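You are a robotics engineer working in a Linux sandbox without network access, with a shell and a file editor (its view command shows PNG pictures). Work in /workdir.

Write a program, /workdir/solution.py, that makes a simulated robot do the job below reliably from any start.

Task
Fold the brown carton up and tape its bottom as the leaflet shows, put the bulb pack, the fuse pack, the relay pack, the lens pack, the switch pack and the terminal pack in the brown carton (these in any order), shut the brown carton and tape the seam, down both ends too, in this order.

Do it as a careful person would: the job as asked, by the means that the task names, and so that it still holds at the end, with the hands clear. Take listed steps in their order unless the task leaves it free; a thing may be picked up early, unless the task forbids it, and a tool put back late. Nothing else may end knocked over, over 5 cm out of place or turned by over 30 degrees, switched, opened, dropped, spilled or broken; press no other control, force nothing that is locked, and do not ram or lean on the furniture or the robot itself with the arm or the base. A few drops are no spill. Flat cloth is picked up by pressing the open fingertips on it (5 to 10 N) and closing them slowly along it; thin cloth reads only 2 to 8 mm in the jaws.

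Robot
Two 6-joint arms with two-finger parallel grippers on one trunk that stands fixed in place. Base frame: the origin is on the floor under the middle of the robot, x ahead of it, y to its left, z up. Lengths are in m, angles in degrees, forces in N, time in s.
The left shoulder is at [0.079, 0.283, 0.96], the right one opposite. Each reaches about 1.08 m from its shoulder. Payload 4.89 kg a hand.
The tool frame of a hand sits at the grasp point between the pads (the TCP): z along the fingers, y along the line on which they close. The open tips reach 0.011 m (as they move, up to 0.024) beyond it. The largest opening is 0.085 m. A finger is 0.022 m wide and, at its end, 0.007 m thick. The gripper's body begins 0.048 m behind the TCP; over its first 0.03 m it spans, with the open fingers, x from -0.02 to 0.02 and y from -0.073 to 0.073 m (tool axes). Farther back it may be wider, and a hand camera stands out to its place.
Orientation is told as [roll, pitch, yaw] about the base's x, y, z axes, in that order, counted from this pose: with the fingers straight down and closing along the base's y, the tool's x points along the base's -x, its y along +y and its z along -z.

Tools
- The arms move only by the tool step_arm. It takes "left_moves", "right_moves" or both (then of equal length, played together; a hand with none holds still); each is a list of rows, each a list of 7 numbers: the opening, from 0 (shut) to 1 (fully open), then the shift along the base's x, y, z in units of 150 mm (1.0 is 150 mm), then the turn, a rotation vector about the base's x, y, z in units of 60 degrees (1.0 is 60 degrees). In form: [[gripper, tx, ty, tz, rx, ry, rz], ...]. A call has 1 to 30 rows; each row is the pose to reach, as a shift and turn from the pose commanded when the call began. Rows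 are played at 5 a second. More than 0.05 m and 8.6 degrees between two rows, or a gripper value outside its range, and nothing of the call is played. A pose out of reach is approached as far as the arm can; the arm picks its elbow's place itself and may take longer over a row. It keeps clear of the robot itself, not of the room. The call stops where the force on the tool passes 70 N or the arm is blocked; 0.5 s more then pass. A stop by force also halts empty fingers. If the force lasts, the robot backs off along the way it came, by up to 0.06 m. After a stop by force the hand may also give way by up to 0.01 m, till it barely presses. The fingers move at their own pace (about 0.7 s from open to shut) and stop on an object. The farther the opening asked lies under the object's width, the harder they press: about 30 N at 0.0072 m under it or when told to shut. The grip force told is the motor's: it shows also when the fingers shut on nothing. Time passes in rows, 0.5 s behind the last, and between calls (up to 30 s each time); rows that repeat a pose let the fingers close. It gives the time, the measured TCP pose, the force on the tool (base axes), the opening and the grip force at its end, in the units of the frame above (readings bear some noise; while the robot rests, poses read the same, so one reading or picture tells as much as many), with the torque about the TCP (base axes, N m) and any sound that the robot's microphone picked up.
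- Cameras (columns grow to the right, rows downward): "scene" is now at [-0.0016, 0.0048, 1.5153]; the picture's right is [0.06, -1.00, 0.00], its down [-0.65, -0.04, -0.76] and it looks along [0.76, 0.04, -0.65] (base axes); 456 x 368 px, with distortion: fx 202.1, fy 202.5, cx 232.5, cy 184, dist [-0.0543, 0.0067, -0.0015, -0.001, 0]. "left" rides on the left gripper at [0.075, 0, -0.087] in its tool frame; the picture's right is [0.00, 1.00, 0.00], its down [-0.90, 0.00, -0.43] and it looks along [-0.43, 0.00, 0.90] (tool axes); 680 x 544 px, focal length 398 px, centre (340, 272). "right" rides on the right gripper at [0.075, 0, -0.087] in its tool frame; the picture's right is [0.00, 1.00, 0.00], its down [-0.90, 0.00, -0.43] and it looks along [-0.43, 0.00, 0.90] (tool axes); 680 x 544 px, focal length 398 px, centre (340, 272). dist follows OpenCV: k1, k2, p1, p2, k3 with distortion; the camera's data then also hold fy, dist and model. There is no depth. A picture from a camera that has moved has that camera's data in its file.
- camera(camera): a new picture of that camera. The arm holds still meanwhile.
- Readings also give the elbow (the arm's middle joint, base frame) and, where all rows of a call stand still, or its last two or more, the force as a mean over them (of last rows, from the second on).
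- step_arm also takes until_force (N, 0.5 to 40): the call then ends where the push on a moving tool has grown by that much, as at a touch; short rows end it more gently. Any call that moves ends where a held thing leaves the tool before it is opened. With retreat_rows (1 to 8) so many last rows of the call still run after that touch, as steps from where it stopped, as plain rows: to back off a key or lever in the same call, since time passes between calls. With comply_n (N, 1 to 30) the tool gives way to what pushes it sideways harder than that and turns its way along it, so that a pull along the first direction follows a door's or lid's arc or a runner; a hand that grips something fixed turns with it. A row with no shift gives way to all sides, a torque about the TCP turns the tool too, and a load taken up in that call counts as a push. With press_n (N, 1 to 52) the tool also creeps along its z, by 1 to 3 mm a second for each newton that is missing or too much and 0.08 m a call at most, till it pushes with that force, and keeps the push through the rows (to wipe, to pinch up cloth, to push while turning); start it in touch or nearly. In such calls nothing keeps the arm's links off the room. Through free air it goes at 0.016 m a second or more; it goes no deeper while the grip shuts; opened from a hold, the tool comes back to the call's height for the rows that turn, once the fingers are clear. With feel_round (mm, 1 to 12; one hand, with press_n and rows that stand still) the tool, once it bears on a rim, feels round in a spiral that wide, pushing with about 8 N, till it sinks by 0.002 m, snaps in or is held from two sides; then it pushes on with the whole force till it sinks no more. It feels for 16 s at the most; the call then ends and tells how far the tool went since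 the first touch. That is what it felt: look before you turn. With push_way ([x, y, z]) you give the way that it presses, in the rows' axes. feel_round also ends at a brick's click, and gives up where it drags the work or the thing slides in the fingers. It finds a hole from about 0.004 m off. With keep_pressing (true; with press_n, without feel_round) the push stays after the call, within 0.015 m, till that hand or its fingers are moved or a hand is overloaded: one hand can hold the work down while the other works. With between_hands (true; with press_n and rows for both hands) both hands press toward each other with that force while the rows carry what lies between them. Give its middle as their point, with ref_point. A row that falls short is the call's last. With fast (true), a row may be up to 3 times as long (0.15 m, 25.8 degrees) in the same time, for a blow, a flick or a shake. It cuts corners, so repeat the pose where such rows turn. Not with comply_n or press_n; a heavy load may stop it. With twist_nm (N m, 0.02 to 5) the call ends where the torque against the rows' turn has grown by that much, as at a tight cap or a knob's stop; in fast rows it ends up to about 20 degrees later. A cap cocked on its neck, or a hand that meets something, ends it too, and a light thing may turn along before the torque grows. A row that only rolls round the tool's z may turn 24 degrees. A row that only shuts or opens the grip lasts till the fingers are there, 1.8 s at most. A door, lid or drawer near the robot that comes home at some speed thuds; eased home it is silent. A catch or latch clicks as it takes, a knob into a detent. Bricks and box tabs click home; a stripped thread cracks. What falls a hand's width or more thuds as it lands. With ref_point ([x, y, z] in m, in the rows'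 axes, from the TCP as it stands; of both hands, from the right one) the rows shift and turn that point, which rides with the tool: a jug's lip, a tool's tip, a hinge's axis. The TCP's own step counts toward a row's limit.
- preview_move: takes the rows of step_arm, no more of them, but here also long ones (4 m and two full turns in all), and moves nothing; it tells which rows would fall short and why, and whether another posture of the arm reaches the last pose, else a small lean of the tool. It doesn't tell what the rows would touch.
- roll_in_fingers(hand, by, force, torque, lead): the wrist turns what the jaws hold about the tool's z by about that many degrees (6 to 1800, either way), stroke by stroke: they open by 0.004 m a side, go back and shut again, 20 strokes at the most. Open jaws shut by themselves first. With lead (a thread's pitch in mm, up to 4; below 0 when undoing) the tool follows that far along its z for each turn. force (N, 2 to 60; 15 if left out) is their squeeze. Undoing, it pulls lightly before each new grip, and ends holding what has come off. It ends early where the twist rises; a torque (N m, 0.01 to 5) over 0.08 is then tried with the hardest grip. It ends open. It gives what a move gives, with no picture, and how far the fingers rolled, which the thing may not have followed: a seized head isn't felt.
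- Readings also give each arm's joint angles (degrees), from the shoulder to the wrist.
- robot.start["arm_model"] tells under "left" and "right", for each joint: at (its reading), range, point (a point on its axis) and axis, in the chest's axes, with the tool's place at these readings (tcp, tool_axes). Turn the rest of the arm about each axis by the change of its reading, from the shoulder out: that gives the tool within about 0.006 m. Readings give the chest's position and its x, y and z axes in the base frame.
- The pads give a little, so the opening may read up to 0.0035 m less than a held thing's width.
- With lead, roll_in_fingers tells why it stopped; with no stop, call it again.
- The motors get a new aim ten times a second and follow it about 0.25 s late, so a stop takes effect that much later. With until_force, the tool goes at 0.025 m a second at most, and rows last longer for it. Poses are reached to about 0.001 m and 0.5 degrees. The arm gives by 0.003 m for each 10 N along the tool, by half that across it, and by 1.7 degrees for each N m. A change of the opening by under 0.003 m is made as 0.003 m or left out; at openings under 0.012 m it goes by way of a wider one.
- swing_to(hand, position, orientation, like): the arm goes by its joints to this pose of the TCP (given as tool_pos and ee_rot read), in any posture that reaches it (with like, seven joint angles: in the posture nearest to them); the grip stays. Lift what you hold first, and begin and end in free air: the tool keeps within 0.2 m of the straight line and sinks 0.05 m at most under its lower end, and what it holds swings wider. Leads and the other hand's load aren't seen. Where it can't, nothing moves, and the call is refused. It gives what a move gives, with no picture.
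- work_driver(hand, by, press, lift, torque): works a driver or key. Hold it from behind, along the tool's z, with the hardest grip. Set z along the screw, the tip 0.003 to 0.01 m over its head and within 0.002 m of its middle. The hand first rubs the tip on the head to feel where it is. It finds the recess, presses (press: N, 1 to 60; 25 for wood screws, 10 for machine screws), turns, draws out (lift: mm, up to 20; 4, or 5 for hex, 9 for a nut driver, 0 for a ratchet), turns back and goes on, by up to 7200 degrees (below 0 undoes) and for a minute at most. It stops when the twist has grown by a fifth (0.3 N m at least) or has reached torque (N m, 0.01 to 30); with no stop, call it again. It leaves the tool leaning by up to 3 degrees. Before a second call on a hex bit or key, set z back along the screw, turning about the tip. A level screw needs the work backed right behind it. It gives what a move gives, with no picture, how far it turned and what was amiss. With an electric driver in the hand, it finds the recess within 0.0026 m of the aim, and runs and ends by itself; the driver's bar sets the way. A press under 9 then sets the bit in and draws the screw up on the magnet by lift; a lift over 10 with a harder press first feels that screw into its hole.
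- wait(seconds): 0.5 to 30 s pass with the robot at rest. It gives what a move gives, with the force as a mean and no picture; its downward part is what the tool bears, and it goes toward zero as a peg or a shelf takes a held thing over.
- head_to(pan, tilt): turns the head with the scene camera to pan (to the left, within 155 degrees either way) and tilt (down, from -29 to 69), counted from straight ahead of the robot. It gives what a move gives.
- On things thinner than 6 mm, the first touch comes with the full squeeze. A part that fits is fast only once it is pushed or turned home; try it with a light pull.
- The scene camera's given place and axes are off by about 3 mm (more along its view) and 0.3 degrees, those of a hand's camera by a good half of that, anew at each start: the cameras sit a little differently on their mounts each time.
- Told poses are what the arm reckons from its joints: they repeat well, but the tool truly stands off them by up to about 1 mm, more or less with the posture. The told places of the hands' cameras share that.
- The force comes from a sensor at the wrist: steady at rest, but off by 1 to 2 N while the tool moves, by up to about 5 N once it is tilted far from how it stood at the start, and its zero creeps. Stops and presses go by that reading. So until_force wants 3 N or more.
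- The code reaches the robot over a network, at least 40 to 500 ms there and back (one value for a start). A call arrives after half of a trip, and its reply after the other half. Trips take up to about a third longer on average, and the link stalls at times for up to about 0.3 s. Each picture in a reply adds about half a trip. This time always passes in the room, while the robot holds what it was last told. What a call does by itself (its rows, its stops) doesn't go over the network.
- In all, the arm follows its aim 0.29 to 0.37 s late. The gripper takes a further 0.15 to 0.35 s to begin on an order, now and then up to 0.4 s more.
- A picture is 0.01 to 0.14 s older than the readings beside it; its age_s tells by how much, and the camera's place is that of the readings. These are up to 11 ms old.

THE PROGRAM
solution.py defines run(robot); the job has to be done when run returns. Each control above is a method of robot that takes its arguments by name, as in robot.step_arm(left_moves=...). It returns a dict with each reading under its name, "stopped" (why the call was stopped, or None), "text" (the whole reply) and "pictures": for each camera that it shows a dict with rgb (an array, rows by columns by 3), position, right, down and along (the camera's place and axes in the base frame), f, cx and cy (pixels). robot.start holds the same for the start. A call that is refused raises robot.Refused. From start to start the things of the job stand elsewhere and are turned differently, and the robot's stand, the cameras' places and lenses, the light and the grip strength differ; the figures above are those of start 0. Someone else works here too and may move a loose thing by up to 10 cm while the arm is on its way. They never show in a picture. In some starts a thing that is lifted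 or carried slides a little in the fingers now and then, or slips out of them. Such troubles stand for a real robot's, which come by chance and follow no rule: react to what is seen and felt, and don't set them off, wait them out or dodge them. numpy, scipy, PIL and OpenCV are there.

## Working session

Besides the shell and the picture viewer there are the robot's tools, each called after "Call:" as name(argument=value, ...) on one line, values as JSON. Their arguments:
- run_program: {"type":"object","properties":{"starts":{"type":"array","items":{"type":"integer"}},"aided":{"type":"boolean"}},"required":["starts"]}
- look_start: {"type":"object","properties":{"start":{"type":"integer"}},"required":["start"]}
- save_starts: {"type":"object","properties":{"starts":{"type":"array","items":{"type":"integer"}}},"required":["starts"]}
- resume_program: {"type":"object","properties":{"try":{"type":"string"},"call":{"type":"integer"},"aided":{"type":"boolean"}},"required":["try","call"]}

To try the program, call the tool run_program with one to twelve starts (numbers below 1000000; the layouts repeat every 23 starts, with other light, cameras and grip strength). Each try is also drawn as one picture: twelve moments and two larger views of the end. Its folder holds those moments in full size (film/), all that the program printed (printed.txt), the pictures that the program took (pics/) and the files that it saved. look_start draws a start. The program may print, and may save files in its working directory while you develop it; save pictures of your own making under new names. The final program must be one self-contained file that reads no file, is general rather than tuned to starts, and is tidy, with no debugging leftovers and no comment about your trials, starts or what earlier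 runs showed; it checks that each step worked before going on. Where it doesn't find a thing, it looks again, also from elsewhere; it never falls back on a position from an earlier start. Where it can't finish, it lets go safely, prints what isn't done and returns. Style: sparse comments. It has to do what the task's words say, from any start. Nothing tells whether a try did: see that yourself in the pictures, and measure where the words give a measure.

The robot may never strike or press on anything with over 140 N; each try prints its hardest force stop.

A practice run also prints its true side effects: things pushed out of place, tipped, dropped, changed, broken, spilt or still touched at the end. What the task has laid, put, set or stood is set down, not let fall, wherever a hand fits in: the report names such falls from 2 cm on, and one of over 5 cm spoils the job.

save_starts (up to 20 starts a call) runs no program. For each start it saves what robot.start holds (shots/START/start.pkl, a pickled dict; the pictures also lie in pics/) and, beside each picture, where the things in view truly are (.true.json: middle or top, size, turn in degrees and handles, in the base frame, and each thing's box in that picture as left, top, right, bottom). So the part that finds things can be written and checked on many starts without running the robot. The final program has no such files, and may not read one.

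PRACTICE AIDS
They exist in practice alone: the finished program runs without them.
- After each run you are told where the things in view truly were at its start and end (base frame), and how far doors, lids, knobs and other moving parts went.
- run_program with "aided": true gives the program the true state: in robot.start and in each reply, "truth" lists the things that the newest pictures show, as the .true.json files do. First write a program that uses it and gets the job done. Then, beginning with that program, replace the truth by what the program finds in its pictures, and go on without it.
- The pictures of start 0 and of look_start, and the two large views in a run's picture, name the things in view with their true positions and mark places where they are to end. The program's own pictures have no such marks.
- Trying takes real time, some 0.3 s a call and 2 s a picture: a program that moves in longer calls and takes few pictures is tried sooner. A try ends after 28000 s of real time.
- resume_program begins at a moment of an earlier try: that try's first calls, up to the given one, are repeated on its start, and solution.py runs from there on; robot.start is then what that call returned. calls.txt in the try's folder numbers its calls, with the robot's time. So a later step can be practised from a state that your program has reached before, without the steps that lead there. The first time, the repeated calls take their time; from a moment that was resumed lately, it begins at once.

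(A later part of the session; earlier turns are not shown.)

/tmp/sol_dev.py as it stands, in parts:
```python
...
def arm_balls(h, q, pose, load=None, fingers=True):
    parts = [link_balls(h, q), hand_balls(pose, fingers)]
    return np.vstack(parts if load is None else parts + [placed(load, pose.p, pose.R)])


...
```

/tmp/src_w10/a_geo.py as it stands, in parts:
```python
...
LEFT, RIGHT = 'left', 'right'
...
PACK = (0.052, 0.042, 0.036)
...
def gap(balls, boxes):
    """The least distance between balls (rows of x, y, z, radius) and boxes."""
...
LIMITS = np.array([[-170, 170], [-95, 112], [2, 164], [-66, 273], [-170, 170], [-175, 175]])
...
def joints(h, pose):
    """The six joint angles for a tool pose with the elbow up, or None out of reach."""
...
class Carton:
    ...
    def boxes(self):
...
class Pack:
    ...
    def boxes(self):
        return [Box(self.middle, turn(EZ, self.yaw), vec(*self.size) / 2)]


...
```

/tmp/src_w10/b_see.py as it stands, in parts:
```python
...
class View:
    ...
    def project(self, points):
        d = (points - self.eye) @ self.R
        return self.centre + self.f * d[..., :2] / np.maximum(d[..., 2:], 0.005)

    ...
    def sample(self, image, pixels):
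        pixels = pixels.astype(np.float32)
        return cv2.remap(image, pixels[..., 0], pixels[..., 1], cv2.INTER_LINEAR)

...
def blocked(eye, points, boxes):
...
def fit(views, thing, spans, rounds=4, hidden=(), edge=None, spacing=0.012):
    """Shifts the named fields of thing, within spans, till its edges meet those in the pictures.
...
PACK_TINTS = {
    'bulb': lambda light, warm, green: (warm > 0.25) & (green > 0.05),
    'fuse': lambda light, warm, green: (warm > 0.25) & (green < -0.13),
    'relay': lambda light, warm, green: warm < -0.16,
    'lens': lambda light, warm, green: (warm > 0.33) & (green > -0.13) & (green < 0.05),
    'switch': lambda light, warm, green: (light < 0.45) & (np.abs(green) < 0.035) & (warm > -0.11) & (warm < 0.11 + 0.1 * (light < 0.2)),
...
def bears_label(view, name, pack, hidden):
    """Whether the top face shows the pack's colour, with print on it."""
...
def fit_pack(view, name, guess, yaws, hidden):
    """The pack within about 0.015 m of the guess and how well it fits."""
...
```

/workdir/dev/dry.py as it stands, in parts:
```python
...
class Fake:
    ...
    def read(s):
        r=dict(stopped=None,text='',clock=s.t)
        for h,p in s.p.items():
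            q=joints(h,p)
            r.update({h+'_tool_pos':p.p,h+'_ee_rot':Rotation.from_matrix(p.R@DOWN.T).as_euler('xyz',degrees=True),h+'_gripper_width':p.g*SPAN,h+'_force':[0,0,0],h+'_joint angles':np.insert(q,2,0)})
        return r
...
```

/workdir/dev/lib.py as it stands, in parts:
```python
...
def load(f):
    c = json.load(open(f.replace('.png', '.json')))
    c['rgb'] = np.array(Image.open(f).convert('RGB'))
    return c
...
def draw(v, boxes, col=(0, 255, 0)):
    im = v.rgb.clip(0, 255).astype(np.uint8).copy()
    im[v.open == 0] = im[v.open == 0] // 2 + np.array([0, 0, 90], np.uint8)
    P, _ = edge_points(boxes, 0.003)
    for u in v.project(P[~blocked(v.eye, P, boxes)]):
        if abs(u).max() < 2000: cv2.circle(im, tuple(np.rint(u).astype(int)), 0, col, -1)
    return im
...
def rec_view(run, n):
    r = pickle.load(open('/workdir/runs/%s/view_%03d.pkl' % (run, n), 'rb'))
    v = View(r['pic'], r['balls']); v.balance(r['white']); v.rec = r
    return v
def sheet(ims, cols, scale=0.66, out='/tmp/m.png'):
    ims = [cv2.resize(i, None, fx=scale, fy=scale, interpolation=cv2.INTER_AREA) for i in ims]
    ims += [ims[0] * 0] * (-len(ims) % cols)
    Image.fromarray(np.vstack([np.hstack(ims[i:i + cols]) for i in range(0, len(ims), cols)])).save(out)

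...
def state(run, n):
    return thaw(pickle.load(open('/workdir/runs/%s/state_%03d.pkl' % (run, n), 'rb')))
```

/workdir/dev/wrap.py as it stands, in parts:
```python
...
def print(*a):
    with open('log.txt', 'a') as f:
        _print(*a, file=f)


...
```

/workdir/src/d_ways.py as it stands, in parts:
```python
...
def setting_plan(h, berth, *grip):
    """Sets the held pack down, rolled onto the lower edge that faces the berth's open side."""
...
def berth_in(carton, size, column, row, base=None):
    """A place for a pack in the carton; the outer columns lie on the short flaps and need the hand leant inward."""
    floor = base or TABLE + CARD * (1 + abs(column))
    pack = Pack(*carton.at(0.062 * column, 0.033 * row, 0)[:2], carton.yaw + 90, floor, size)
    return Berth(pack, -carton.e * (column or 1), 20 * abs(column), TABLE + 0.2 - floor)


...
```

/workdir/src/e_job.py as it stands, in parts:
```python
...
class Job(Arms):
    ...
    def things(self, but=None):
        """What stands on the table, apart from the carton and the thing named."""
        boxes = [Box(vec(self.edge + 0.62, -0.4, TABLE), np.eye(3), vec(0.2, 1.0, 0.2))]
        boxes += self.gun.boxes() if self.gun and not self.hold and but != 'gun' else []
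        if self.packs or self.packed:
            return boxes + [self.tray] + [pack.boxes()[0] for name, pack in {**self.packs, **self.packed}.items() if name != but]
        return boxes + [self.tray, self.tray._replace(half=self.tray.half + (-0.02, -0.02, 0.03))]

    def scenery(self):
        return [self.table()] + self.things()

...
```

Call:
run_program(starts=[47,52,54,55,56,57,58,59,60,61,62,63])

```text
start 47: the program ran to its end; ended at 1458 s after 570 calls; force stops 0; side effects: none; picture: runs/064_start47/film.png
truly, at the start (base frame, m): brown carton middle [0.765, -0.181, 0.722], turned -111.0 degrees; bulb pack middle [0.681, 0.128, 0.742], turned -82.0 degrees; brown carton inside top [0.726, -0.166, 0.798], turned -111.0 degrees; fuse pack middle [0.691, 0.042, 0.742], turned -87.0 degrees; relay pack middle [0.761, 0.136, 0.742], turned -83.0 degrees; lens pack middle [0.77, 0.051, 0.742], turned -80.0 degrees; switch pack middle [0.84, 0.145, 0.742], turned -86.0 degrees; terminal pack middle [0.85, 0.06, 0.742], turned -84.0 degrees; brown carton back bottom flap middle [0.632, -0.291, 0.731], turned to 0.0 degrees (shut 90.0, open 0.0); brown carton front bottom flap middle [0.685, -0.151, 0.722], turned to 0.0 degrees (shut 90.0, open 0.0); brown carton left bottom flap middle [0.699, -0.124, 0.728], turned to 0.0 degrees (shut 90.0, open 0.0); brown carton back wall middle [0.712, -0.321, 0.731], turned to 178.0 degrees (shut 90.0, open 0.0); brown carton left wall middle [0.776, -0.153, 0.728], turned to 2.0 degrees (shut 90.0, open 0.0); brown carton back top flap middle [0.793, -0.352, 0.731], turned to 0.0 degrees (shut 90.0, open 0.0); brown carton left top flap middle [0.853, -0.182, 0.728], turned to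 0.0 degrees (shut 90.0, open 0.0); brown carton front top flap middle [0.846, -0.212, 0.722], turned to 0.0 degrees (shut 90.0, open 0.0)
truly, at the end (base frame, m): brown carton middle [0.749, -0.131, 0.77], turned -46.0 degrees
truly, parts that move: brown carton back bottom flap turns from 90 (shut) to 0 (open) degrees: 0 at the start, -18.1 to 90.3 on the way, 89.9 at the end; brown carton front bottom flap turns from 90 (shut) to 0 (open) degrees: 0 at the start, 0 to 90.3 on the way, 90 at the end; brown carton left bottom flap turns from 90 (shut) to 0 (open) degrees: 0 at the start, 0 to 92.4 on the way, 89.7 at the end; brown carton back wall turns from 90 (shut) to 0 (open) degrees: 178 at the start, 45 to 178 on the way, 91.7 at the end; brown carton left wall turns from 90 (shut) to 0 (open) degrees: 2 at the start, 2 to 135 on the way, 88.3 at the end; brown carton back top flap turns from 90 (shut) to 0 (open) degrees: 0 at the start, -40 to 90.3 on the way, 90.2 at the end; brown carton left top flap turns from 90 (shut) to 0 (open) degrees: 0 at the start, -0.5 to 91.9 on the way, 89.8 at the end; brown carton front top flap turns from 90 (shut) to 0 (open) degrees: 0 at the start, -33 to 90.1 on the way, 90.1 at the end
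!! #99 Slipped('a thing has slipped out of the right hand') ['seal:1811', 'fetch_gun:1679', 'move:869', 'do:865', 'play:848', 'check_loads:1658', 'check_loads:862']
!! #391 Slipped('a thing has slipped out of the right hand') ['pack_up:2085', 'move_pack:2052', 'take_pack:2020', 'play:848', 'check_loads:1658', 'check_loads:862']
OK

start 52: the program ran to its end; ended at 1447 s after 557 calls; force stops 0; side effects: none; picture: runs/064_start52/film.png
truly, at the start (base frame, m): brown carton middle [0.851, -0.298, 0.722], turned -97.0 degrees; bulb pack middle [0.969, 0.008, 0.742], turned 119.0 degrees; brown carton inside top [0.809, -0.294, 0.798], turned -97.0 degrees; fuse pack middle [0.931, 0.085, 0.742], turned 114.0 degrees; relay pack middle [0.898, -0.028, 0.742], turned 118.0 degrees; lens pack middle [0.859, 0.049, 0.742], turned 121.0 degrees; switch pack middle [0.827, -0.064, 0.742], turned 115.0 degrees; terminal pack middle [0.788, 0.013, 0.742], turned 117.0 degrees; brown carton back bottom flap middle [0.748, -0.437, 0.731], turned to 0.0 degrees (shut 90.0, open 0.0); brown carton front bottom flap middle [0.765, -0.288, 0.722], turned to 0.0 degrees (shut 90.0, open 0.0); brown carton left bottom flap middle [0.773, -0.259, 0.728], turned to 0.0 degrees (shut 90.0, open 0.0); brown carton back wall middle [0.834, -0.447, 0.731], turned to 178.0 degrees (shut 90.0, open 0.0); brown carton left wall middle [0.854, -0.269, 0.728], turned to 2.0 degrees (shut 90.0, open 0.0); brown carton back top flap middle [0.919, -0.457, 0.731], turned to 0.0 degrees (shut 90.0, open 0.0); brown carton front top flap middle [0.937, -0.308, 0.722], turned to 0.0 degrees (shut 90.0, open 0.0); brown carton left top flap middle [0.936, -0.278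, 0.728], turned to 0.0 degrees (shut 90.0, open 0.0)
truly, at the end (base frame, m): brown carton middle [0.835, -0.221, 0.77], turned -42.0 degrees; brown carton back top flap middle [0.76, -0.309, 0.818], turned to 90.2 degrees (shut 90.0, open 0.0)
truly, parts that move: brown carton back bottom flap turns from 90 (shut) to 0 (open) degrees: 0 at the start, -18.2 to 90.3 on the way, 89.9 at the end; brown carton front bottom flap turns from 90 (shut) to 0 (open) degrees: 0 at the start, -0.4 to 90.3 on the way, 90 at the end; brown carton left bottom flap turns from 90 (shut) to 0 (open) degrees: 0 at the start, 0 to 90.3 on the way, 89.7 at the end; brown carton back wall turns from 90 (shut) to 0 (open) degrees: 178 at the start, 45 to 178 on the way, 91.6 at the end; brown carton left wall turns from 90 (shut) to 0 (open) degrees: 2 at the start, 2 to 135 on the way, 88.4 at the end; brown carton back top flap turns from 90 (shut) to 0 (open) degrees: 0 at the start, -38.2 to 90.3 on the way, 90.2 at the end; brown carton front top flap turns from 90 (shut) to 0 (open) degrees: 0 at the start, -33.8 to 90.3 on the way, 90.2 at the end; brown carton left top flap turns from 90 (shut) to 0 (open) degrees: 0 at the start, -0.6 to 91.6 on the way, 89.9 at the end
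OK

start 54: the program ran to its end; ended at 1038 s after 381 calls; force stops 0; side effects: post box2 is still touched; picture: runs/064_start54/film.png
truly, at the start (base frame, m): brown carton middle [0.812, -0.126, 0.722], turned -96.0 degrees; bulb pack middle [0.717, 0.058, 0.742], turned 9.0 degrees; brown carton inside top [0.77, -0.121, 0.798], turned -96.0 degrees; fuse pack middle [0.802, 0.069, 0.742], turned 4.0 degrees; relay pack middle [0.707, 0.138, 0.742], turned 8.0 degrees; lens pack middle [0.793, 0.148, 0.742], turned 11.0 degrees; switch pack middle [0.698, 0.217, 0.742], turned 5.0 degrees; terminal pack middle [0.783, 0.227, 0.742], turned 7.0 degrees; green packing tray middle [0.75, 0.143, 0.726], turned 7.0 degrees; brown carton back bottom flap middle [0.71, -0.266, 0.731], turned to 0.0 degrees (shut 90.0, open 0.0); brown carton front bottom flap middle [0.726, -0.117, 0.722], turned to 0.0 degrees (shut 90.0, open 0.0); brown carton left bottom flap middle [0.733, -0.087, 0.728], turned to 0.0 degrees (shut 90.0, open 0.0); brown carton back wall middle [0.796, -0.275, 0.731], turned to 178.0 degrees (shut 90.0, open 0.0); brown carton left wall middle [0.815, -0.096, 0.728], turned to 2.0 degrees (shut 90.0, open 0.0); brown carton back top flap middle [0.882, -0.284, 0.731], turned to 0.0 degrees (shut 90.0, open 0.0); brown carton left top flap middle [0.897, -0.104, 0.728], turned to 0.0 degrees (shut 90.0, open 0.0)
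truly, at the end (base frame, m): brown carton middle [0.794, -0.124, 0.77], turned -50.0 degrees; bulb pack middle [0.724, -0.111, 0.745], turned 40.0 degrees; brown carton inside top [0.735, -0.174, 0.728], turned -50.0 degrees; fuse pack middle [0.802, 0.069, 0.742], turned 4.0 degrees; relay pack middle [0.835, -0.028, 0.787], turned 179.0 degrees; lens pack middle [0.793, 0.148, 0.742], turned 11.0 degrees; switch pack middle [0.698, 0.217, 0.742], turned 5.0 degrees; terminal pack middle [0.783, 0.227, 0.742], turned 7.0 degrees; brown carton front top flap middle [0.81, -0.111, 0.85], turned to -33.6 degrees (shut 90.0, open 0.0); brown carton front bottom flap middle [0.765, -0.149, 0.722], turned to 90.1 degrees (shut 90.0, open 0.0); brown carton left wall middle [0.667, -0.093, 0.77], turned to 88.9 degrees (shut 90.0, open 0.0); brown carton left top flap middle [0.667, -0.093, 0.852], turned to -0.1 degrees (shut 90.0, open 0.0); green packing tray middle [0.75, 0.143, 0.726], turned 7.0 degrees; brown carton right bottom flap middle [0.78, -0.228, 0.725], turned to 89.8 degrees (shut 90.0, open 0.0); brown carton back bottom flap middle [0.707, -0.201, 0.722], turned to 90.1 degrees (shut 90.0, open 0.0); brown carton right wall middle [0.805, -0.257, 0.77], turned to 88.9 degrees (shut 90.0, open 0.0)
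truly, parts that move: brown carton back bottom flap turns from 90 (shut) to 0 (open) degrees: 0 at the start, -19.3 to 90.3 on the way, 90.1 at the end; brown carton front bottom flap turns from 90 (shut) to 0 (open) degrees: 0 at the start, 0 to 90.3 on the way, 90.1 at the end; brown carton left bottom flap turns from 90 (shut) to 0 (open) degrees: 0 at the start, -0.1 to 90 on the way, 89.8 at the end; brown carton back wall turns from 90 (shut) to 0 (open) degrees: 178 at the start, 45 to 178 on the way, 91.1 at the end; brown carton left wall turns from 90 (shut) to 0 (open) degrees: 2 at the start, 2 to 135 on the way, 88.9 at the end; brown carton back top flap turns from 90 (shut) to 0 (open) degrees: 0 at the start, -40.3 to 3.3 on the way, -36.1 at the end; brown carton left top flap turns from 90 (shut) to 0 (open) degrees: 0 at the start, -0.1 to 0 on the way, -0.1 at the end; brown carton front top flap turns from 90 (shut) to 0 (open) degrees: 0 at the start, -33.6 to 1.5 on the way, -33.6 at the end
!! #303 Failed('there is no room for the arms') ['pack_up:2085', 'move_pack:2056', 'lower_pack:2039', 'arrive:1377', 'travel:1365', 'route:905', 'choose:778']
!! #329 Failed('there is no room for the arms') ['pack_up:2085', 'move_pack:2056', 'lower_pack:2039', 'arrive:1377', 'travel:1365', 'route:905', 'choose:778']
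!! #355 Failed('there is no room for the arms') ['pack_up:2085', 'move_pack:2056', 'lower_pack:2039', 'arrive:1377', 'travel:1365', 'route:905', 'choose:778']
!! #381 Failed('there is no room for the arms') ['pack_up:2085', 'move_pack:2056', 'lower_pack:2039', 'arrive:1377', 'travel:1365', 'route:905', 'choose:778']
!! #381 Failed('put the packs in') []
FAILED #381 Failed('put the packs in') ['work:2352']

start 55: the program ran to its end; ended at 1417 s after 557 calls; force stops 0; side effects: none; picture: runs/064_start55/film.png
truly, at the start (base frame, m): brown carton middle [0.842, -0.146, 0.722], turned -91.0 degrees; bulb pack middle [0.85, 0.233, 0.742], turned -106.0 degrees; brown carton inside top [0.8, -0.146, 0.798], turned -91.0 degrees; fuse pack middle [0.823, 0.152, 0.742], turned -111.0 degrees; relay pack middle [0.926, 0.208, 0.742], turned -107.0 degrees; lens pack middle [0.899, 0.127, 0.742], turned -104.0 degrees; switch pack middle [1.002, 0.183, 0.742], turned -110.0 degrees; terminal pack middle [0.975, 0.101, 0.742], turned -108.0 degrees; brown carton front bottom flap middle [0.756, -0.145, 0.722], turned to 0.0 degrees (shut 90.0, open 0.0); brown carton left bottom flap middle [0.76, -0.115, 0.728], turned to 0.0 degrees (shut 90.0, open 0.0); brown carton back bottom flap middle [0.754, -0.295, 0.731], turned to 0.0 degrees (shut 90.0, open 0.0); brown carton right bottom flap middle [0.757, -0.325, 0.724], turned to -0.0 degrees (shut 90.0, open 0.0); brown carton left wall middle [0.842, -0.116, 0.728], turned to 2.0 degrees (shut 90.0, open 0.0); brown carton back wall middle [0.84, -0.296, 0.731], turned to 178.0 degrees (shut 90.0, open 0.0)
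truly, at the end (base frame, m): brown carton middle [0.848, -0.076, 0.77], turned -48.0 degrees
truly, parts that move: brown carton front bottom flap turns from 90 (shut) to 0 (open) degrees: 0 at the start, -0.4 to 90.3 on the way, 90 at the end; brown carton left bottom flap turns from 90 (shut) to 0 (open) degrees: 0 at the start, 0 to 90.8 on the way, 89.7 at the end; brown carton back bottom flap turns from 90 (shut) to 0 (open) degrees: 0 at the start, -19.1 to 90.3 on the way, 90 at the end; brown carton right bottom flap turns from 90 (shut) to 0 (open) degrees: -0 at the start, -1 to 91.4 on the way, 89.7 at the end; brown carton left wall turns from 90 (shut) to 0 (open) degrees: 2 at the start, 2 to 135 on the way, 88.4 at the end; brown carton back wall turns from 90 (shut) to 0 (open) degrees: 178 at the start, 45 to 178 on the way, 91.6 at the end; brown carton left top flap turns from 90 (shut) to 0 (open) degrees: 0 at the start, -0.2 to 91.3 on the way, 89.9 at the end; brown carton front top flap turns from 90 (shut) to 0 (open) degrees: 0 at the start, -32.6 to 89.9 on the way, 89.9 at the end
OK

start 56: the program ran to its end; ended at 1145 s after 463 calls; force stops 0; side effects: none; picture: runs/064_start56/film.png
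truly, at the start (base frame, m): bulb pack middle [0.827, 0.235, 0.742], turned 172.0 degrees; brown carton inside top [0.773, -0.122, 0.798], turned -114.0 degrees; fuse pack middle [0.743, 0.25, 0.742], turned 167.0 degrees; relay pack middle [0.813, 0.156, 0.742], turned 171.0 degrees; lens pack middle [0.728, 0.172, 0.742], turned 174.0 degrees; switch pack middle [0.798, 0.077, 0.742], turned 168.0 degrees; terminal pack middle [0.714, 0.093, 0.742], turned 170.0 degrees; brown carton back bottom flap middle [0.672, -0.241, 0.731], turned to 0.0 degrees (shut 90.0, open 0.0); green packing tray middle [0.77, 0.164, 0.726], turned 170.0 degrees; brown carton back wall middle [0.75, -0.276, 0.731], turned to 178.0 degrees (shut 90.0, open 0.0); brown carton front bottom flap middle [0.733, -0.104, 0.722], turned to 0.0 degrees (shut 90.0, open 0.0); brown carton left bottom flap middle [0.748, -0.078, 0.728], turned to 0.0 degrees (shut 90.0, open 0.0); brown carton back top flap middle [0.829, -0.311, 0.731], turned to 0.0 degrees (shut 90.0, open 0.0); brown carton left wall middle [0.824, -0.112, 0.728], turned to 2.0 degrees (shut 90.0, open 0.0); brown carton front top flap middle [0.89, -0.174, 0.722], turned to 0.0 degrees (shut 90.0, open 0.0); brown carton left top flap middle [0.899, -0.145, 0.728], turned to 0.0 degrees (shut 90.0, open 0.0)
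truly, at the end (base frame, m): brown carton middle [0.795, -0.089, 0.77], turned -48.0 degrees
truly, parts that move: brown carton back bottom flap turns from 90 (shut) to 0 (open) degrees: 0 at the start, -15 to 90.3 on the way, 90 at the end; brown carton back wall turns from 90 (shut) to 0 (open) degrees: 178 at the start, 45 to 178 on the way, 91.7 at the end; brown carton front bottom flap turns from 90 (shut) to 0 (open) degrees: 0 at the start, -0.4 to 90.3 on the way, 90 at the end; brown carton left bottom flap turns from 90 (shut) to 0 (open) degrees: 0 at the start, 0 to 91.1 on the way, 89.7 at the end; brown carton back top flap turns from 90 (shut) to 0 (open) degrees: 0 at the start, -39.9 to 90.3 on the way, 90.2 at the end; brown carton left wall turns from 90 (shut) to 0 (open) degrees: 2 at the start, 2 to 135 on the way, 88.3 at the end; brown carton front top flap turns from 90 (shut) to 0 (open) degrees: 0 at the start, -33.9 to 90.1 on the way, 90 at the end; brown carton left top flap turns from 90 (shut) to 0 (open) degrees: 0 at the start, -0.4 to 91.7 on the way, 89.9 at the end
OK

start 57: the program ran to its end; ended at 1143 s after 459 calls; force stops 0; side effects: none; picture: runs/064_start57/film.png
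truly, at the start (base frame, m): bulb pack middle [0.774, 0.169, 0.742], turned 167.0 degrees; brown carton inside top [0.677, -0.22, 0.798], turned -78.0 degrees; fuse pack middle [0.691, 0.191, 0.742], turned 162.0 degrees; relay pack middle [0.753, 0.091, 0.742], turned 166.0 degrees; lens pack middle [0.67, 0.114, 0.742], turned 169.0 degrees; switch pack middle [0.732, 0.014, 0.742], turned 163.0 degrees; terminal pack middle [0.649, 0.037, 0.742], turned 165.0 degrees; green packing tray middle [0.712, 0.103, 0.726], turned 165.0 degrees; brown carton left bottom flap middle [0.632, -0.198, 0.728], turned to 0.0 degrees (shut 90.0, open 0.0); brown carton front bottom flap middle [0.634, -0.229, 0.722], turned to 0.0 degrees (shut 90.0, open 0.0); brown carton back bottom flap middle [0.664, -0.376, 0.731], turned to 0.0 degrees (shut 90.0, open 0.0); brown carton left wall middle [0.712, -0.182, 0.728], turned to 2.0 degrees (shut 90.0, open 0.0); brown carton back wall middle [0.749, -0.358, 0.731], turned to 178.0 degrees (shut 90.0, open 0.0); brown carton left top flap middle [0.793, -0.165, 0.728], turned to 0.0 degrees (shut 90.0, open 0.0); brown carton front top flap middle [0.803, -0.194, 0.722], turned to 0.0 degrees (shut 90.0, open 0.0); brown carton back top flap middle [0.833, -0.34, 0.731], turned to 0.0 degrees (shut 90.0, open 0.0)
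truly, at the end (base frame, m): brown carton middle [0.74, -0.146, 0.77], turned -47.0 degrees
truly, parts that move: brown carton left bottom flap turns from 90 (shut) to 0 (open) degrees: 0 at the start, 0 to 90.8 on the way, 89.7 at the end; brown carton front bottom flap turns from 90 (shut) to 0 (open) degrees: 0 at the start, -0.3 to 90.3 on the way, 90 at the end; brown carton back bottom flap turns from 90 (shut) to 0 (open) degrees: 0 at the start, -18.8 to 90.3 on the way, 90 at the end; brown carton left wall turns from 90 (shut) to 0 (open) degrees: 2 at the start, 2 to 135 on the way, 88.3 at the end; brown carton back wall turns from 90 (shut) to 0 (open) degrees: 178 at the start, 45 to 178 on the way, 91.7 at the end; brown carton left top flap turns from 90 (shut) to 0 (open) degrees: 0 at the start, -0.3 to 92.5 on the way, 89.9 at the end; brown carton front top flap turns from 90 (shut) to 0 (open) degrees: 0 at the start, -35.5 to 89.9 on the way, 89.9 at the end; brown carton back top flap turns from 90 (shut) to 0 (open) degrees: 0 at the start, -38.9 to 90.3 on the way, 90.2 at the end
OK

start 58: the program ran to its end; ended at 1102 s after 466 calls; force stops 0; side effects: none; picture: runs/064_start58/film.png
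truly, at the start (base frame, m): bulb pack middle [0.822, -0.02, 0.742], turned 43.0 degrees; brown carton inside top [0.672, -0.257, 0.798], turned -86.0 degrees; fuse pack middle [0.887, 0.036, 0.742], turned 38.0 degrees; relay pack middle [0.77, 0.04, 0.742], turned 42.0 degrees; lens pack middle [0.835, 0.096, 0.742], turned 45.0 degrees; switch pack middle [0.717, 0.1, 0.742], turned 39.0 degrees; terminal pack middle [0.782, 0.157, 0.742], turned 41.0 degrees; brown carton back wall middle [0.725, -0.404, 0.731], turned to 178.0 degrees (shut 90.0, open 0.0); brown carton back bottom flap middle [0.639, -0.41, 0.731], turned to 0.0 degrees (shut 90.0, open 0.0); brown carton back top flap middle [0.811, -0.397, 0.731], turned to 0.0 degrees (shut 90.0, open 0.0); green packing tray middle [0.802, 0.068, 0.726], turned 41.0 degrees; brown carton front bottom flap middle [0.627, -0.261, 0.722], turned to 0.0 degrees (shut 90.0, open 0.0); brown carton left wall middle [0.711, -0.224, 0.728], turned to 2.0 degrees (shut 90.0, open 0.0); brown carton left bottom flap middle [0.629, -0.23, 0.728], turned to 0.0 degrees (shut 90.0, open 0.0); brown carton front top flap middle [0.8, -0.248, 0.722], turned to 0.0 degrees (shut 90.0, open 0.0); brown carton left top flap middle [0.793, -0.218, 0.728], turned to 0.0 degrees (shut 90.0, open 0.0)
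truly, at the end (base frame, m): brown carton middle [0.745, -0.085, 0.77], turned -48.0 degrees
truly, parts that move: brown carton back wall turns from 90 (shut) to 0 (open) degrees: 178 at the start, 45 to 178 on the way, 91.6 at the end; brown carton back bottom flap turns from 90 (shut) to 0 (open) degrees: 0 at the start, -19.1 to 90.3 on the way, 90 at the end; brown carton back top flap turns from 90 (shut) to 0 (open) degrees: 0 at the start, -40.3 to 90.3 on the way, 90.2 at the end; brown carton front bottom flap turns from 90 (shut) to 0 (open) degrees: 0 at the start, -0.5 to 90.3 on the way, 90 at the end; brown carton left wall turns from 90 (shut) to 0 (open) degrees: 2 at the start, 2 to 135 on the way, 88.4 at the end; brown carton left bottom flap turns from 90 (shut) to 0 (open) degrees: 0 at the start, 0 to 90 on the way, 89.7 at the end; brown carton front top flap turns from 90 (shut) to 0 (open) degrees: 0 at the start, -33.6 to 89.9 on the way, 89.9 at the end; brown carton left top flap turns from 90 (shut) to 0 (open) degrees: 0 at the start, -0.3 to 91.5 on the way, 89.9 at the end
OK

start 59: the program ran to its end; ended at 1366 s after 479 calls; force stops 0; side effects: none; picture: runs/064_start59/film.png
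truly, at the start (base frame, m): brown carton middle [0.768, -0.079, 0.722], turned -45.0 degrees; bulb pack middle [0.763, 0.296, 0.742], turned -104.0 degrees; brown carton inside top [0.738, -0.109, 0.798], turned -45.0 degrees; fuse pack middle [0.738, 0.214, 0.742], turned -109.0 degrees; relay pack middle [0.839, 0.274, 0.742], turned -105.0 degrees; lens pack middle [0.815, 0.191, 0.742], turned -102.0 degrees; switch pack middle [0.916, 0.251, 0.742], turned -108.0 degrees; terminal pack middle [0.892, 0.169, 0.742], turned -106.0 degrees; brown carton left bottom flap middle [0.689, -0.117, 0.728], turned to 0.0 degrees (shut 90.0, open 0.0); brown carton front bottom flap middle [0.707, -0.141, 0.722], turned to 0.0 degrees (shut 90.0, open 0.0); brown carton left wall middle [0.746, -0.058, 0.728], turned to 2.0 degrees (shut 90.0, open 0.0); green packing tray middle [0.827, 0.232, 0.726], turned -106.0 degrees; brown carton left top flap middle [0.804, 0.001, 0.728], turned to 0.0 degrees (shut 90.0, open 0.0); brown carton front top flap middle [0.828, -0.018, 0.722], turned to 0.0 degrees (shut 90.0, open 0.0); brown carton back bottom flap middle [0.814, -0.246, 0.731], turned to 0.0 degrees (shut 90.0, open 0.0); brown carton back wall middle [0.875, -0.184, 0.731], turned to 178.0 degrees (shut 90.0, open 0.0)
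truly, at the end (base frame, m): brown carton middle [0.794, -0.078, 0.77], turned -49.0 degrees
truly, parts that move: brown carton left bottom flap turns from 90 (shut) to 0 (open) degrees: 0 at the start, 0 to 92 on the way, 89.7 at the end; brown carton front bottom flap turns from 90 (shut) to 0 (open) degrees: 0 at the start, -0.3 to 90.3 on the way, 90 at the end; brown carton left wall turns from 90 (shut) to 0 (open) degrees: 2 at the start, 2 to 135 on the way, 88.6 at the end; brown carton left top flap turns from 90 (shut) to 0 (open) degrees: 0 at the start, 0 to 91.1 on the way, 89.9 at the end; brown carton front top flap turns from 90 (shut) to 0 (open) degrees: 0 at the start, -33.8 to 90.1 on the way, 90.1 at the end; brown carton back bottom flap turns from 90 (shut) to 0 (open) degrees: 0 at the start, -20.1 to 90.3 on the way, 89.9 at the end; brown carton back wall turns from 90 (shut) to 0 (open) degrees: 178 at the start, 45 to 178 on the way, 91.4 at the end; brown carton right bottom flap turns from 90 (shut) to 0 (open) degrees: -0 at the start, -1.6 to 91.9 on the way, 89.7 at the end
OK

start 60: the program ran to its end; ended at 2700 s after 1135 calls; force stops 0; side effects: none; picture: runs/064_start60/film.png
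truly, at the start (base frame, m): bulb pack middle [0.807, 0.175, 0.742], turned -108.0 degrees; brown carton inside top [0.823, -0.186, 0.798], turned -83.0 degrees; fuse pack middle [0.778, 0.094, 0.742], turned -113.0 degrees; relay pack middle [0.882, 0.148, 0.742], turned -109.0 degrees; lens pack middle [0.853, 0.067, 0.742], turned -106.0 degrees; switch pack middle [0.957, 0.12, 0.742], turned -112.0 degrees; terminal pack middle [0.928, 0.04, 0.742], turned -110.0 degrees; brown carton front bottom flap middle [0.779, -0.192, 0.722], turned to 0.0 degrees (shut 90.0, open 0.0); brown carton left bottom flap middle [0.78, -0.161, 0.728], turned to 0.0 degrees (shut 90.0, open 0.0); brown carton back bottom flap middle [0.798, -0.34, 0.731], turned to 0.0 degrees (shut 90.0, open 0.0); green packing tray middle [0.867, 0.107, 0.726], turned -110.0 degrees; brown carton left wall middle [0.861, -0.151, 0.728], turned to 2.0 degrees (shut 90.0, open 0.0); brown carton back wall middle [0.883, -0.33, 0.731], turned to 178.0 degrees (shut 90.0, open 0.0); brown carton left top flap middle [0.943, -0.141, 0.728], turned to 0.0 degrees (shut 90.0, open 0.0)
truly, at the end (base frame, m): brown carton middle [0.843, -0.084, 0.77], turned -50.0 degrees; bulb pack middle [0.85, -0.159, 0.745], turned -138.0 degrees; brown carton inside top [0.784, -0.133, 0.728], turned -50.0 degrees; fuse pack middle [0.773, -0.065, 0.745], turned -141.0 degrees; relay pack middle [0.811, -0.112, 0.742], turned -140.0 degrees; switch pack middle [0.957, 0.12, 0.742], turned -112.0 degrees; terminal pack middle [0.799, -0.197, 0.745], turned 40.0 degrees; green packing tray middle [0.867, 0.107, 0.726], turned -110.0 degrees; brown carton front top flap middle [0.859, -0.071, 0.85],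 turned to -32.5 degrees (shut 90.0, open 0.0); brown carton left top flap middle [0.717, -0.053, 0.852], turned to -0.1 degrees (shut 90.0, open 0.0); brown carton left wall middle [0.717, -0.053, 0.77], turned to 88.3 degrees (shut 90.0, open 0.0); brown carton front bottom flap middle [0.814, -0.109, 0.722], turned to 90.0 degrees (shut 90.0, open 0.0); brown carton left bottom flap middle [0.742, -0.082, 0.725], turned to 89.7 degrees (shut 90.0, open 0.0); brown carton right top flap middle [0.854, -0.218, 0.852], turned to -1.1 degrees (shut 90.0, open 0.0); brown carton right wall middle [0.853, -0.217, 0.77], turned to 88.3 degrees (shut 90.0, open 0.0); brown carton right bottom flap middle [0.828, -0.189, 0.725], turned to 89.7 degrees (shut 90.0, open 0.0)
truly, parts that move: brown carton front bottom flap turns from 90 (shut) to 0 (open) degrees: 0 at the start, 0 to 90.3 on the way, 90 at the end; brown carton left bottom flap turns from 90 (shut) to 0 (open) degrees: 0 at the start, -0.4 to 92.7 on the way, 89.7 at the end; brown carton back bottom flap turns from 90 (shut) to 0 (open) degrees: 0 at the start, -18.5 to 90.3 on the way, 90 at the end; brown carton left wall turns from 90 (shut) to 0 (open) degrees: 2 at the start, 2 to 135 on the way, 88.3 at the end; brown carton back wall turns from 90 (shut) to 0 (open) degrees: 178 at the start, 45 to 178 on the way, 91.7 at the end; brown carton left top flap turns from 90 (shut) to 0 (open) degrees: 0 at the start, -0.2 to 0 on the way, -0.1 at the end; brown carton front top flap turns from 90 (shut) to 0 (open) degrees: 0 at the start, -32.5 to 4.2 on the way, -32.5 at the end; brown carton right bottom flap turns from 90 (shut) to 0 (open) degrees: -0 at the start, -0.6 to 92.7 on the way, 89.7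 at the end
!! #504 Failed('the packs do not get into the carton') ['pack_up:2086']
!! #718 Failed('the packs do not get into the carton') ['pack_up:2086']
!! #921 Failed('the packs do not get into the carton') ['pack_up:2086']
!! #1135 Failed('the packs do not get into the carton') ['pack_up:2086']
!! #1135 Failed('put the packs in') []
FAILED #1135 Failed('put the packs in') ['work:2352']

start 61: the program ran to its end; ended at 1291 s after 515 calls; force stops 0; side effects: none; picture: runs/064_start61/film.png
truly, at the start (base frame, m): brown carton middle [0.766, -0.128, 0.722], turned -93.0 degrees; bulb pack middle [0.872, 0.089, 0.742], turned 100.0 degrees; brown carton inside top [0.724, -0.126, 0.798], turned -93.0 degrees; fuse pack middle [0.86, 0.174, 0.742], turned 95.0 degrees; relay pack middle [0.793, 0.078, 0.742], turned 99.0 degrees; lens pack middle [0.781, 0.163, 0.742], turned 102.0 degrees; switch pack middle [0.714, 0.067, 0.742], turned 96.0 degrees; terminal pack middle [0.702, 0.153, 0.742], turned 98.0 degrees; brown carton back bottom flap middle [0.673, -0.274, 0.731], turned to 0.0 degrees (shut 90.0, open 0.0); brown carton front bottom flap middle [0.68, -0.124, 0.722], turned to 0.0 degrees (shut 90.0, open 0.0); brown carton right bottom flap middle [0.676, -0.304, 0.724], turned to -0.0 degrees (shut 90.0, open 0.0); brown carton left bottom flap middle [0.685, -0.094, 0.728], turned to 0.0 degrees (shut 90.0, open 0.0); brown carton back wall middle [0.759, -0.278, 0.731], turned to 178.0 degrees (shut 90.0, open 0.0); brown carton left wall middle [0.767, -0.098, 0.728], turned to 2.0 degrees (shut 90.0, open 0.0); green packing tray middle [0.787, 0.121, 0.726], turned 98.0 degrees; brown carton back top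 flap middle [0.845, -0.282, 0.731], turned to 0.0 degrees (shut 90.0, open 0.0)
truly, at the end (base frame, m): brown carton middle [0.748, -0.119, 0.77], turned -48.0 degrees
truly, parts that move: brown carton back bottom flap turns from 90 (shut) to 0 (open) degrees: 0 at the start, -20.1 to 90.3 on the way, 90 at the end; brown carton front bottom flap turns from 90 (shut) to 0 (open) degrees: 0 at the start, 0 to 90.3 on the way, 90 at the end; brown carton right bottom flap turns from 90 (shut) to 0 (open) degrees: -0 at the start, -0.4 to 92.7 on the way, 89.7 at the end; brown carton left bottom flap turns from 90 (shut) to 0 (open) degrees: 0 at the start, 0 to 92.9 on the way, 89.7 at the end; brown carton back wall turns from 90 (shut) to 0 (open) degrees: 178 at the start, 45 to 178 on the way, 91.2 at the end; brown carton left wall turns from 90 (shut) to 0 (open) degrees: 2 at the start, 2 to 135 on the way, 88.8 at the end; brown carton back top flap turns from 90 (shut) to 0 (open) degrees: 0 at the start, -38.3 to 90.3 on the way, 90.2 at the end; brown carton front top flap turns from 90 (shut) to 0 (open) degrees: 0 at the start, -34.9 to 90.3 on the way, 90.2 at the end
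OK

start 62: the program ran to its end; ended at 1467 s after 595 calls; force stops 0; side effects: none; picture: runs/064_start62/film.png
truly, at the start (base frame, m): brown carton middle [0.868, -0.229, 0.722], turned -97.0 degrees; bulb pack middle [0.954, -0.008, 0.742], turned 87.0 degrees; brown carton inside top [0.826, -0.223, 0.798], turned -97.0 degrees; fuse pack middle [0.961, 0.078, 0.742], turned 82.0 degrees; relay pack middle [0.874, -0.002, 0.742], turned 86.0 degrees; lens pack middle [0.881, 0.084, 0.742], turned 89.0 degrees; switch pack middle [0.794, 0.005, 0.742], turned 83.0 degrees; terminal pack middle [0.801, 0.09, 0.742], turned 85.0 degrees; brown carton back bottom flap middle [0.763, -0.366, 0.731], turned to 0.0 degrees (shut 90.0, open 0.0); brown carton back wall middle [0.849, -0.377, 0.731], turned to 178.0 degrees (shut 90.0, open 0.0); brown carton front bottom flap middle [0.782, -0.218, 0.722], turned to 0.0 degrees (shut 90.0, open 0.0); brown carton left bottom flap middle [0.79, -0.188, 0.728], turned to 0.0 degrees (shut 90.0, open 0.0); brown carton left wall middle [0.872, -0.199, 0.728], turned to 2.0 degrees (shut 90.0, open 0.0); brown carton back top flap middle [0.934, -0.388, 0.731], turned to 0.0 degrees (shut 90.0, open 0.0); brown carton front top flap middle [0.954, -0.24, 0.722], turned to 0.0 degrees (shut 90.0, open 0.0); brown carton left top flap middle [0.954, -0.209, 0.728], turned to 0.0 degrees (shut 90.0, open 0.0)
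truly, at the end (base frame, m): brown carton middle [0.844, -0.181, 0.77], turned -47.0 degrees
truly, parts that move: brown carton back bottom flap turns from 90 (shut) to 0 (open) degrees: 0 at the start, -12.3 to 90.3 on the way, 90 at the end; brown carton back wall turns from 90 (shut) to 0 (open) degrees: 178 at the start, 45 to 178 on the way, 91.7 at the end; brown carton front bottom flap turns from 90 (shut) to 0 (open) degrees: 0 at the start, -0.4 to 90.3 on the way, 90 at the end; brown carton left bottom flap turns from 90 (shut) to 0 (open) degrees: 0 at the start, 0 to 90 on the way, 89.7 at the end; brown carton left wall turns from 90 (shut) to 0 (open) degrees: 2 at the start, 2 to 135 on the way, 88.3 at the end; brown carton back top flap turns from 90 (shut) to 0 (open) degrees: 0 at the start, -39.5 to 90.3 on the way, 90.2 at the end; brown carton front top flap turns from 90 (shut) to 0 (open) degrees: 0 at the start, -33.5 to 89.9 on the way, 89.9 at the end; brown carton left top flap turns from 90 (shut) to 0 (open) degrees: 0 at the start, -0.6 to 92 on the way, 89.9 at the end
!! #160 Slipped('a thing has slipped out of the right hand') ['seal:1812', 'tape_seam:1798', 'put_gun_back:1688', 'move:869', 'do:865', 'play:848', 'check_loads:1658', 'check_loads:862']
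OK

start 63: the program ran to its end; ended at 1903 s after 625 calls; force stops 0; side effects: none; picture: runs/064_start63/film.png
truly, at the start (base frame, m): brown carton middle [0.855, -0.215, 0.722], turned -90.0 degrees; bulb pack middle [0.812, 0.025, 0.742], turned -33.0 degrees; brown carton inside top [0.813, -0.215, 0.798], turned -90.0 degrees; fuse pack middle [0.882, -0.025, 0.742], turned -38.0 degrees; relay pack middle [0.858, 0.09, 0.742], turned -34.0 degrees; lens pack middle [0.928, 0.04, 0.742], turned -31.0 degrees; switch pack middle [0.904, 0.155, 0.742], turned -37.0 degrees; terminal pack middle [0.974, 0.105, 0.742], turned -35.0 degrees; brown carton back bottom flap middle [0.769, -0.365, 0.731], turned to 0.0 degrees (shut 90.0, open 0.0); brown carton back wall middle [0.855, -0.365, 0.731], turned to 178.0 degrees (shut 90.0, open 0.0); brown carton front bottom flap middle [0.769, -0.215, 0.722], turned to 0.0 degrees (shut 90.0, open 0.0); brown carton left bottom flap middle [0.773, -0.185, 0.728], turned to 0.0 degrees (shut 90.0, open 0.0); brown carton left wall middle [0.855, -0.185, 0.728], turned to 2.0 degrees (shut 90.0, open 0.0); brown carton back top flap middle [0.942, -0.365, 0.731], turned to 0.0 degrees (shut 90.0, open 0.0); brown carton front top flap middle [0.942, -0.215, 0.722], turned to 0.0 degrees (shut 90.0, open 0.0); brown carton left top flap middle [0.938, -0.185, 0.728], turned to 0.0 degrees (shut 90.0, open 0.0)
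truly, at the end (base frame, m): brown carton middle [0.837, -0.142, 0.77], turned -48.0 degrees
truly, parts that move: brown carton back bottom flap turns from 90 (shut) to 0 (open) degrees: 0 at the start, -18.3 to 90.3 on the way, 90 at the end; brown carton back wall turns from 90 (shut) to 0 (open) degrees: 178 at the start, 45 to 178 on the way, 91.5 at the end; brown carton front bottom flap turns from 90 (shut) to 0 (open) degrees: 0 at the start, -0.5 to 90.3 on the way, 90 at the end; brown carton left bottom flap turns from 90 (shut) to 0 (open) degrees: 0 at the start, 0 to 92.6 on the way, 89.7 at the end; brown carton left wall turns from 90 (shut) to 0 (open) degrees: 2 at the start, 2 to 135 on the way, 88.5 at the end; brown carton back top flap turns from 90 (shut) to 0 (open) degrees: 0 at the start, -40.1 to 90.3 on the way, 90.2 at the end; brown carton front top flap turns from 90 (shut) to 0 (open) degrees: 0 at the start, -33.5 to 90.3 on the way, 90.2 at the end; brown carton left top flap turns from 90 (shut) to 0 (open) degrees: 0 at the start, 0 to 91.3 on the way, 89.9 at the end
!! #512 Slipped('a thing has slipped out of the right hand') ['seal:1811', 'fetch_gun:1679', 'move:869', 'do:865', 'play:848', 'check_loads:1658', 'check_loads:862']
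OK
```

```bash
cd /workdir; sed -n '/move_pack/,$p' runs/064_start54/log.txt | cut -c1-120 | sed 's/upr([^)]*)//' | head -34; echo; sed -n '/move_pack/,$p' runs/064_start60/log.txt | cut -c1-120 | sed 's/upr([^)]*)//' | sed -n 20,56p
```

```text
== #234 t586 move_pack  09:35
    bulb ('right', (1, 6), 0, 0) (0.7219 -0.1070 40.5) 20
   #239 bulb stays 
   #241 stopped in row 4 (right hand): the force on the tool changed by as much as was asked; the commanded pose now lie
== #242 t611 move_pack  09:36
    bulb ('right', (1, 6), 0, 0) (0.7219 -0.1070 40.5) 20
   #246 bulb None 
   missing ['bulb']
   #251 seek bulb 
== #251 t634 move_pack  09:36
    relay ('left', (0, 15), 0, 1) (0.8350 -0.0287 0.0) 0
   #256 relay stays 
   #260 stopped in row 3 (left hand): the held thing left the tool; the commanded pose is now the measured one
   clasp 0.0512 8.3 True
   #272 relay stays 
== #272 t686 move_pack  09:38
    bulb ('right', (1, 6), 0, 0) (0.7219 -0.1070 40.5) 20
   #278 bulb stays 
   #282 stopped in row 3 (right hand): the held thing left the tool; the commanded pose is now the measured one
   clasp 0.0408 4.7 True
   #293 bulb stays 
== #293 t746 move_pack  09:40
    relay ('right', (1, 6), 1, 1) (0.6717 -0.1499 40.5) 20
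   #298 relay stays 
   clasp 0.0415 3.6 True
!! #303 Failed('there is no room for the arms') ['pack_up:2085', 'move_pack:2056', 'lower_pack:2039', 'arrive:1377', 'tr
== #303 t769 let_go  09:41
   #304 stopped in row 6 (right hand): the force on the tool changed by as much as was asked; the commanded pose now lie
   #306 right hand out of reach, approached as far as the arm can: row 10 (row 10: joint 3 at its end (1 is at the shoul
   #313 see  q0.80  
   #313 see  q0.64  
   #313 see  q0.56  
== #313 t808 pack_up  09:42
   missing ['fuse', 'relay', 'lens', 'switch', 'terminal']

== #316 t857 move_pack  09:41
    bulb ('right', (1, -14), 1, 1) (0.8510 -0.1588 40.3) 20
   #320 bulb stays 
   clasp 0.0416 8.3 True
   #334 bulb stays 
== #334 t909 move_pack  09:43
    terminal ('right', (1, -20), 1, 0) (0.8006 -0.2014 40.3) 20
   #339 terminal stays 
   clasp 0.0419 2.9 True
   #351 terminal stays 
== #351 t957 move_pack  09:45
    relay ('right', (1, -26), 1, 1) (0.8109 -0.1115 40.3) 0
   #355 relay stays 
   clasp 0.0416 3.4 True
   #367 relay stays 
== #367 t1007 move_pack  09:47
    switch ('left', (0, 42), 1, 1) (0.7210 0.0091 90.0) 0
   #372 switch None 
   missing ['switch']
   #376 seek switch 
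== #376 t1033 move_pack  09:48
    switch ('left', (0, 42), 1, 1) (0.7210 0.0091 90.0) 0
   #380 switch None 
   missing ['switch']
   #384 seek switch 
== #384 t1050 move_pack  09:48
    switch ('left', (0, 42), 1, 1) (0.7210 0.0091 90.0) 0
   #388 switch None 
   missing ['switch']
   #392 seek switch 
== #392 t1067 move_pack  09:49
    switch ('left', (0, 42), 1, 1) (0.7210 0.0091 90.0) 0
   #396 switch None 
   missing ['switch']
   #400 seek switch 
== #400 t1083 move_pack  09:49
    switch ('left', (0, 42), 1, 1) (0.7210 0.0091 90.0) 0
```

```bash
cd /workdir && cat > /tmp/r.py <<'EOF'
exec(open('/workdir/dev/lib.py').read())
def job_of(run,n):
    j=Job.__new__(Job); vars(j).update(state(run,n)); return j
ims=[]
j=job_of('064_start60',376); p=j.packs['switch']
for n in (372,380,376):
    v=rec_view('064_start60',n); hid=j.things('switch')+j.carton.boxes()
    print(n,fit_pack(v,'switch',p,(0,90),hid),bears_label(v,'switch',p,hid), fit([v],p,dict(x=0.003,y=0.003,yaw=5),2,hid,spacing=0.005)[1])
    box,=p.boxes(); points = box.c + np.array(list(itertools.product(*[np.linspace(-0.8, 0.8, 32)] * 2, [1]))) * box.half @ box.R.T
    pixels = v.project(points).reshape(32, 32, 2); seen = (v.sample(v.open, pixels) > 0) & ~blocked(v.eye, points, hid).reshape(32, 32)
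    tint = v.sample(v.tint, pixels); light = np.log(tint[..., 0] + 0.03); printed = np.hypot(*np.gradient(light)) > 0.08
    print(seen.mean(),PACK_TINTS['switch'](*tint[seen].T).mean(),printed[seen].mean(),(light - median_filter(light, 13))[seen].mean(),np.median(tint[seen],0))
    if n!=380: ims.append(draw(v,p.boxes()))
v=rec_view('064_start54',298); j=job_of('064_start54',303); ims.append(draw(v,j.carton.boxes()))
sheet(ims,3,0.7)
print(j.aim['right'].p, joints(RIGHT,j.aim['right']), gap(arm_balls(RIGHT,joints(RIGHT,j.aim['right']),j.aim['right'],j.load['right']),j.scenery()+j.carton.boxes()))
b=berth_in(j.carton,PACK,-1,-1); g=setting_plan(RIGHT,b,1,6,1)['hover'][RIGHT][0]; print(g.p,joints(RIGHT,g), gap(arm_balls(RIGHT,joints(RIGHT,g),g,j.load['right']),j.scenery()+j.carton.boxes())); print(LIMITS.T)
EOF
python3 /tmp/r.py; sed -n '/^PACK_TINTS/,/^LIGHTER/p' src/b_see.py; sed -n '/^def freedom/,/^def /p' src/a_geo.py
```

```text
372 (None, 0.0) False 0.8352737650165996
1.0 0.0068359375 0.4560546875 0.064831056 [0.5802 0.0248 0.0001]
380 (None, 0.0) False 0.8423593927537542
1.0 0.0 0.4423828125 0.066766016 [ 0.6135  0.0242 -0.    ]
376 (Pack(x=0.9569530342719347, y=0.12341816263508662, yaw=68.03850378751612, floor=np.float64(0.724), size=(0.052, 0.042, 0.036)), 0.8476533492483757) True 0.836528479858217
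1.0 0.5791015625 0.4765625 0.12787879 [ 0.4172  0.0229 -0.0016]
[ 0.8358 -0.028   0.8069] [  17.4255   68.2537   30.5351   93.0707   88.1795 -162.3972] 0.008109440141206618
[ 0.6818 -0.1596  0.9619] [  6.523   34.0971  70.002   87.5984  77.0808 143.0672] 0.035911484846540824
[[-170  -95    2  -66 -170 -175]
 [ 170  112  164  273  170  175]]
PACK_TINTS = {
    'bulb': lambda light, warm, green: (warm > 0.25) & (green > 0.05),
    'fuse': lambda light, warm, green: (warm > 0.25) & (green < -0.13),
    'relay': lambda light, warm, green: warm < -0.16,
    'lens': lambda light, warm, green: (warm > 0.33) & (green > -0.13) & (green < 0.05),
    'switch': lambda light, warm, green: (light < 0.45) & (np.abs(green) < 0.035) & (warm > -0.11) & (warm < 0.11 + 0.1 * (light < 0.2)),
    'terminal': lambda light, warm, green: (light > 0.25) & (np.abs(green) < 0.04) & (warm > -0.13) & (warm < 0.17),
}
LIGHTER_PRINT = {'switch': 1, 'terminal': -1}
def freedom(q):
    """Room left to the reach and the joint limits, in metres or their like."""
    stretch = math.sqrt(UPPER ** 2 + FORE ** 2 + 2 * UPPER * FORE * cos(q[2]))
    limit = min((q - LIMITS[:, 0]).min(), (LIMITS[:, 1] - q).min(), q[4] - 12, 168 - q[4])
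    return min(UPPER + FORE - stretch, limit * 0.0025)


def hand_balls(pose, fingers=True):
```

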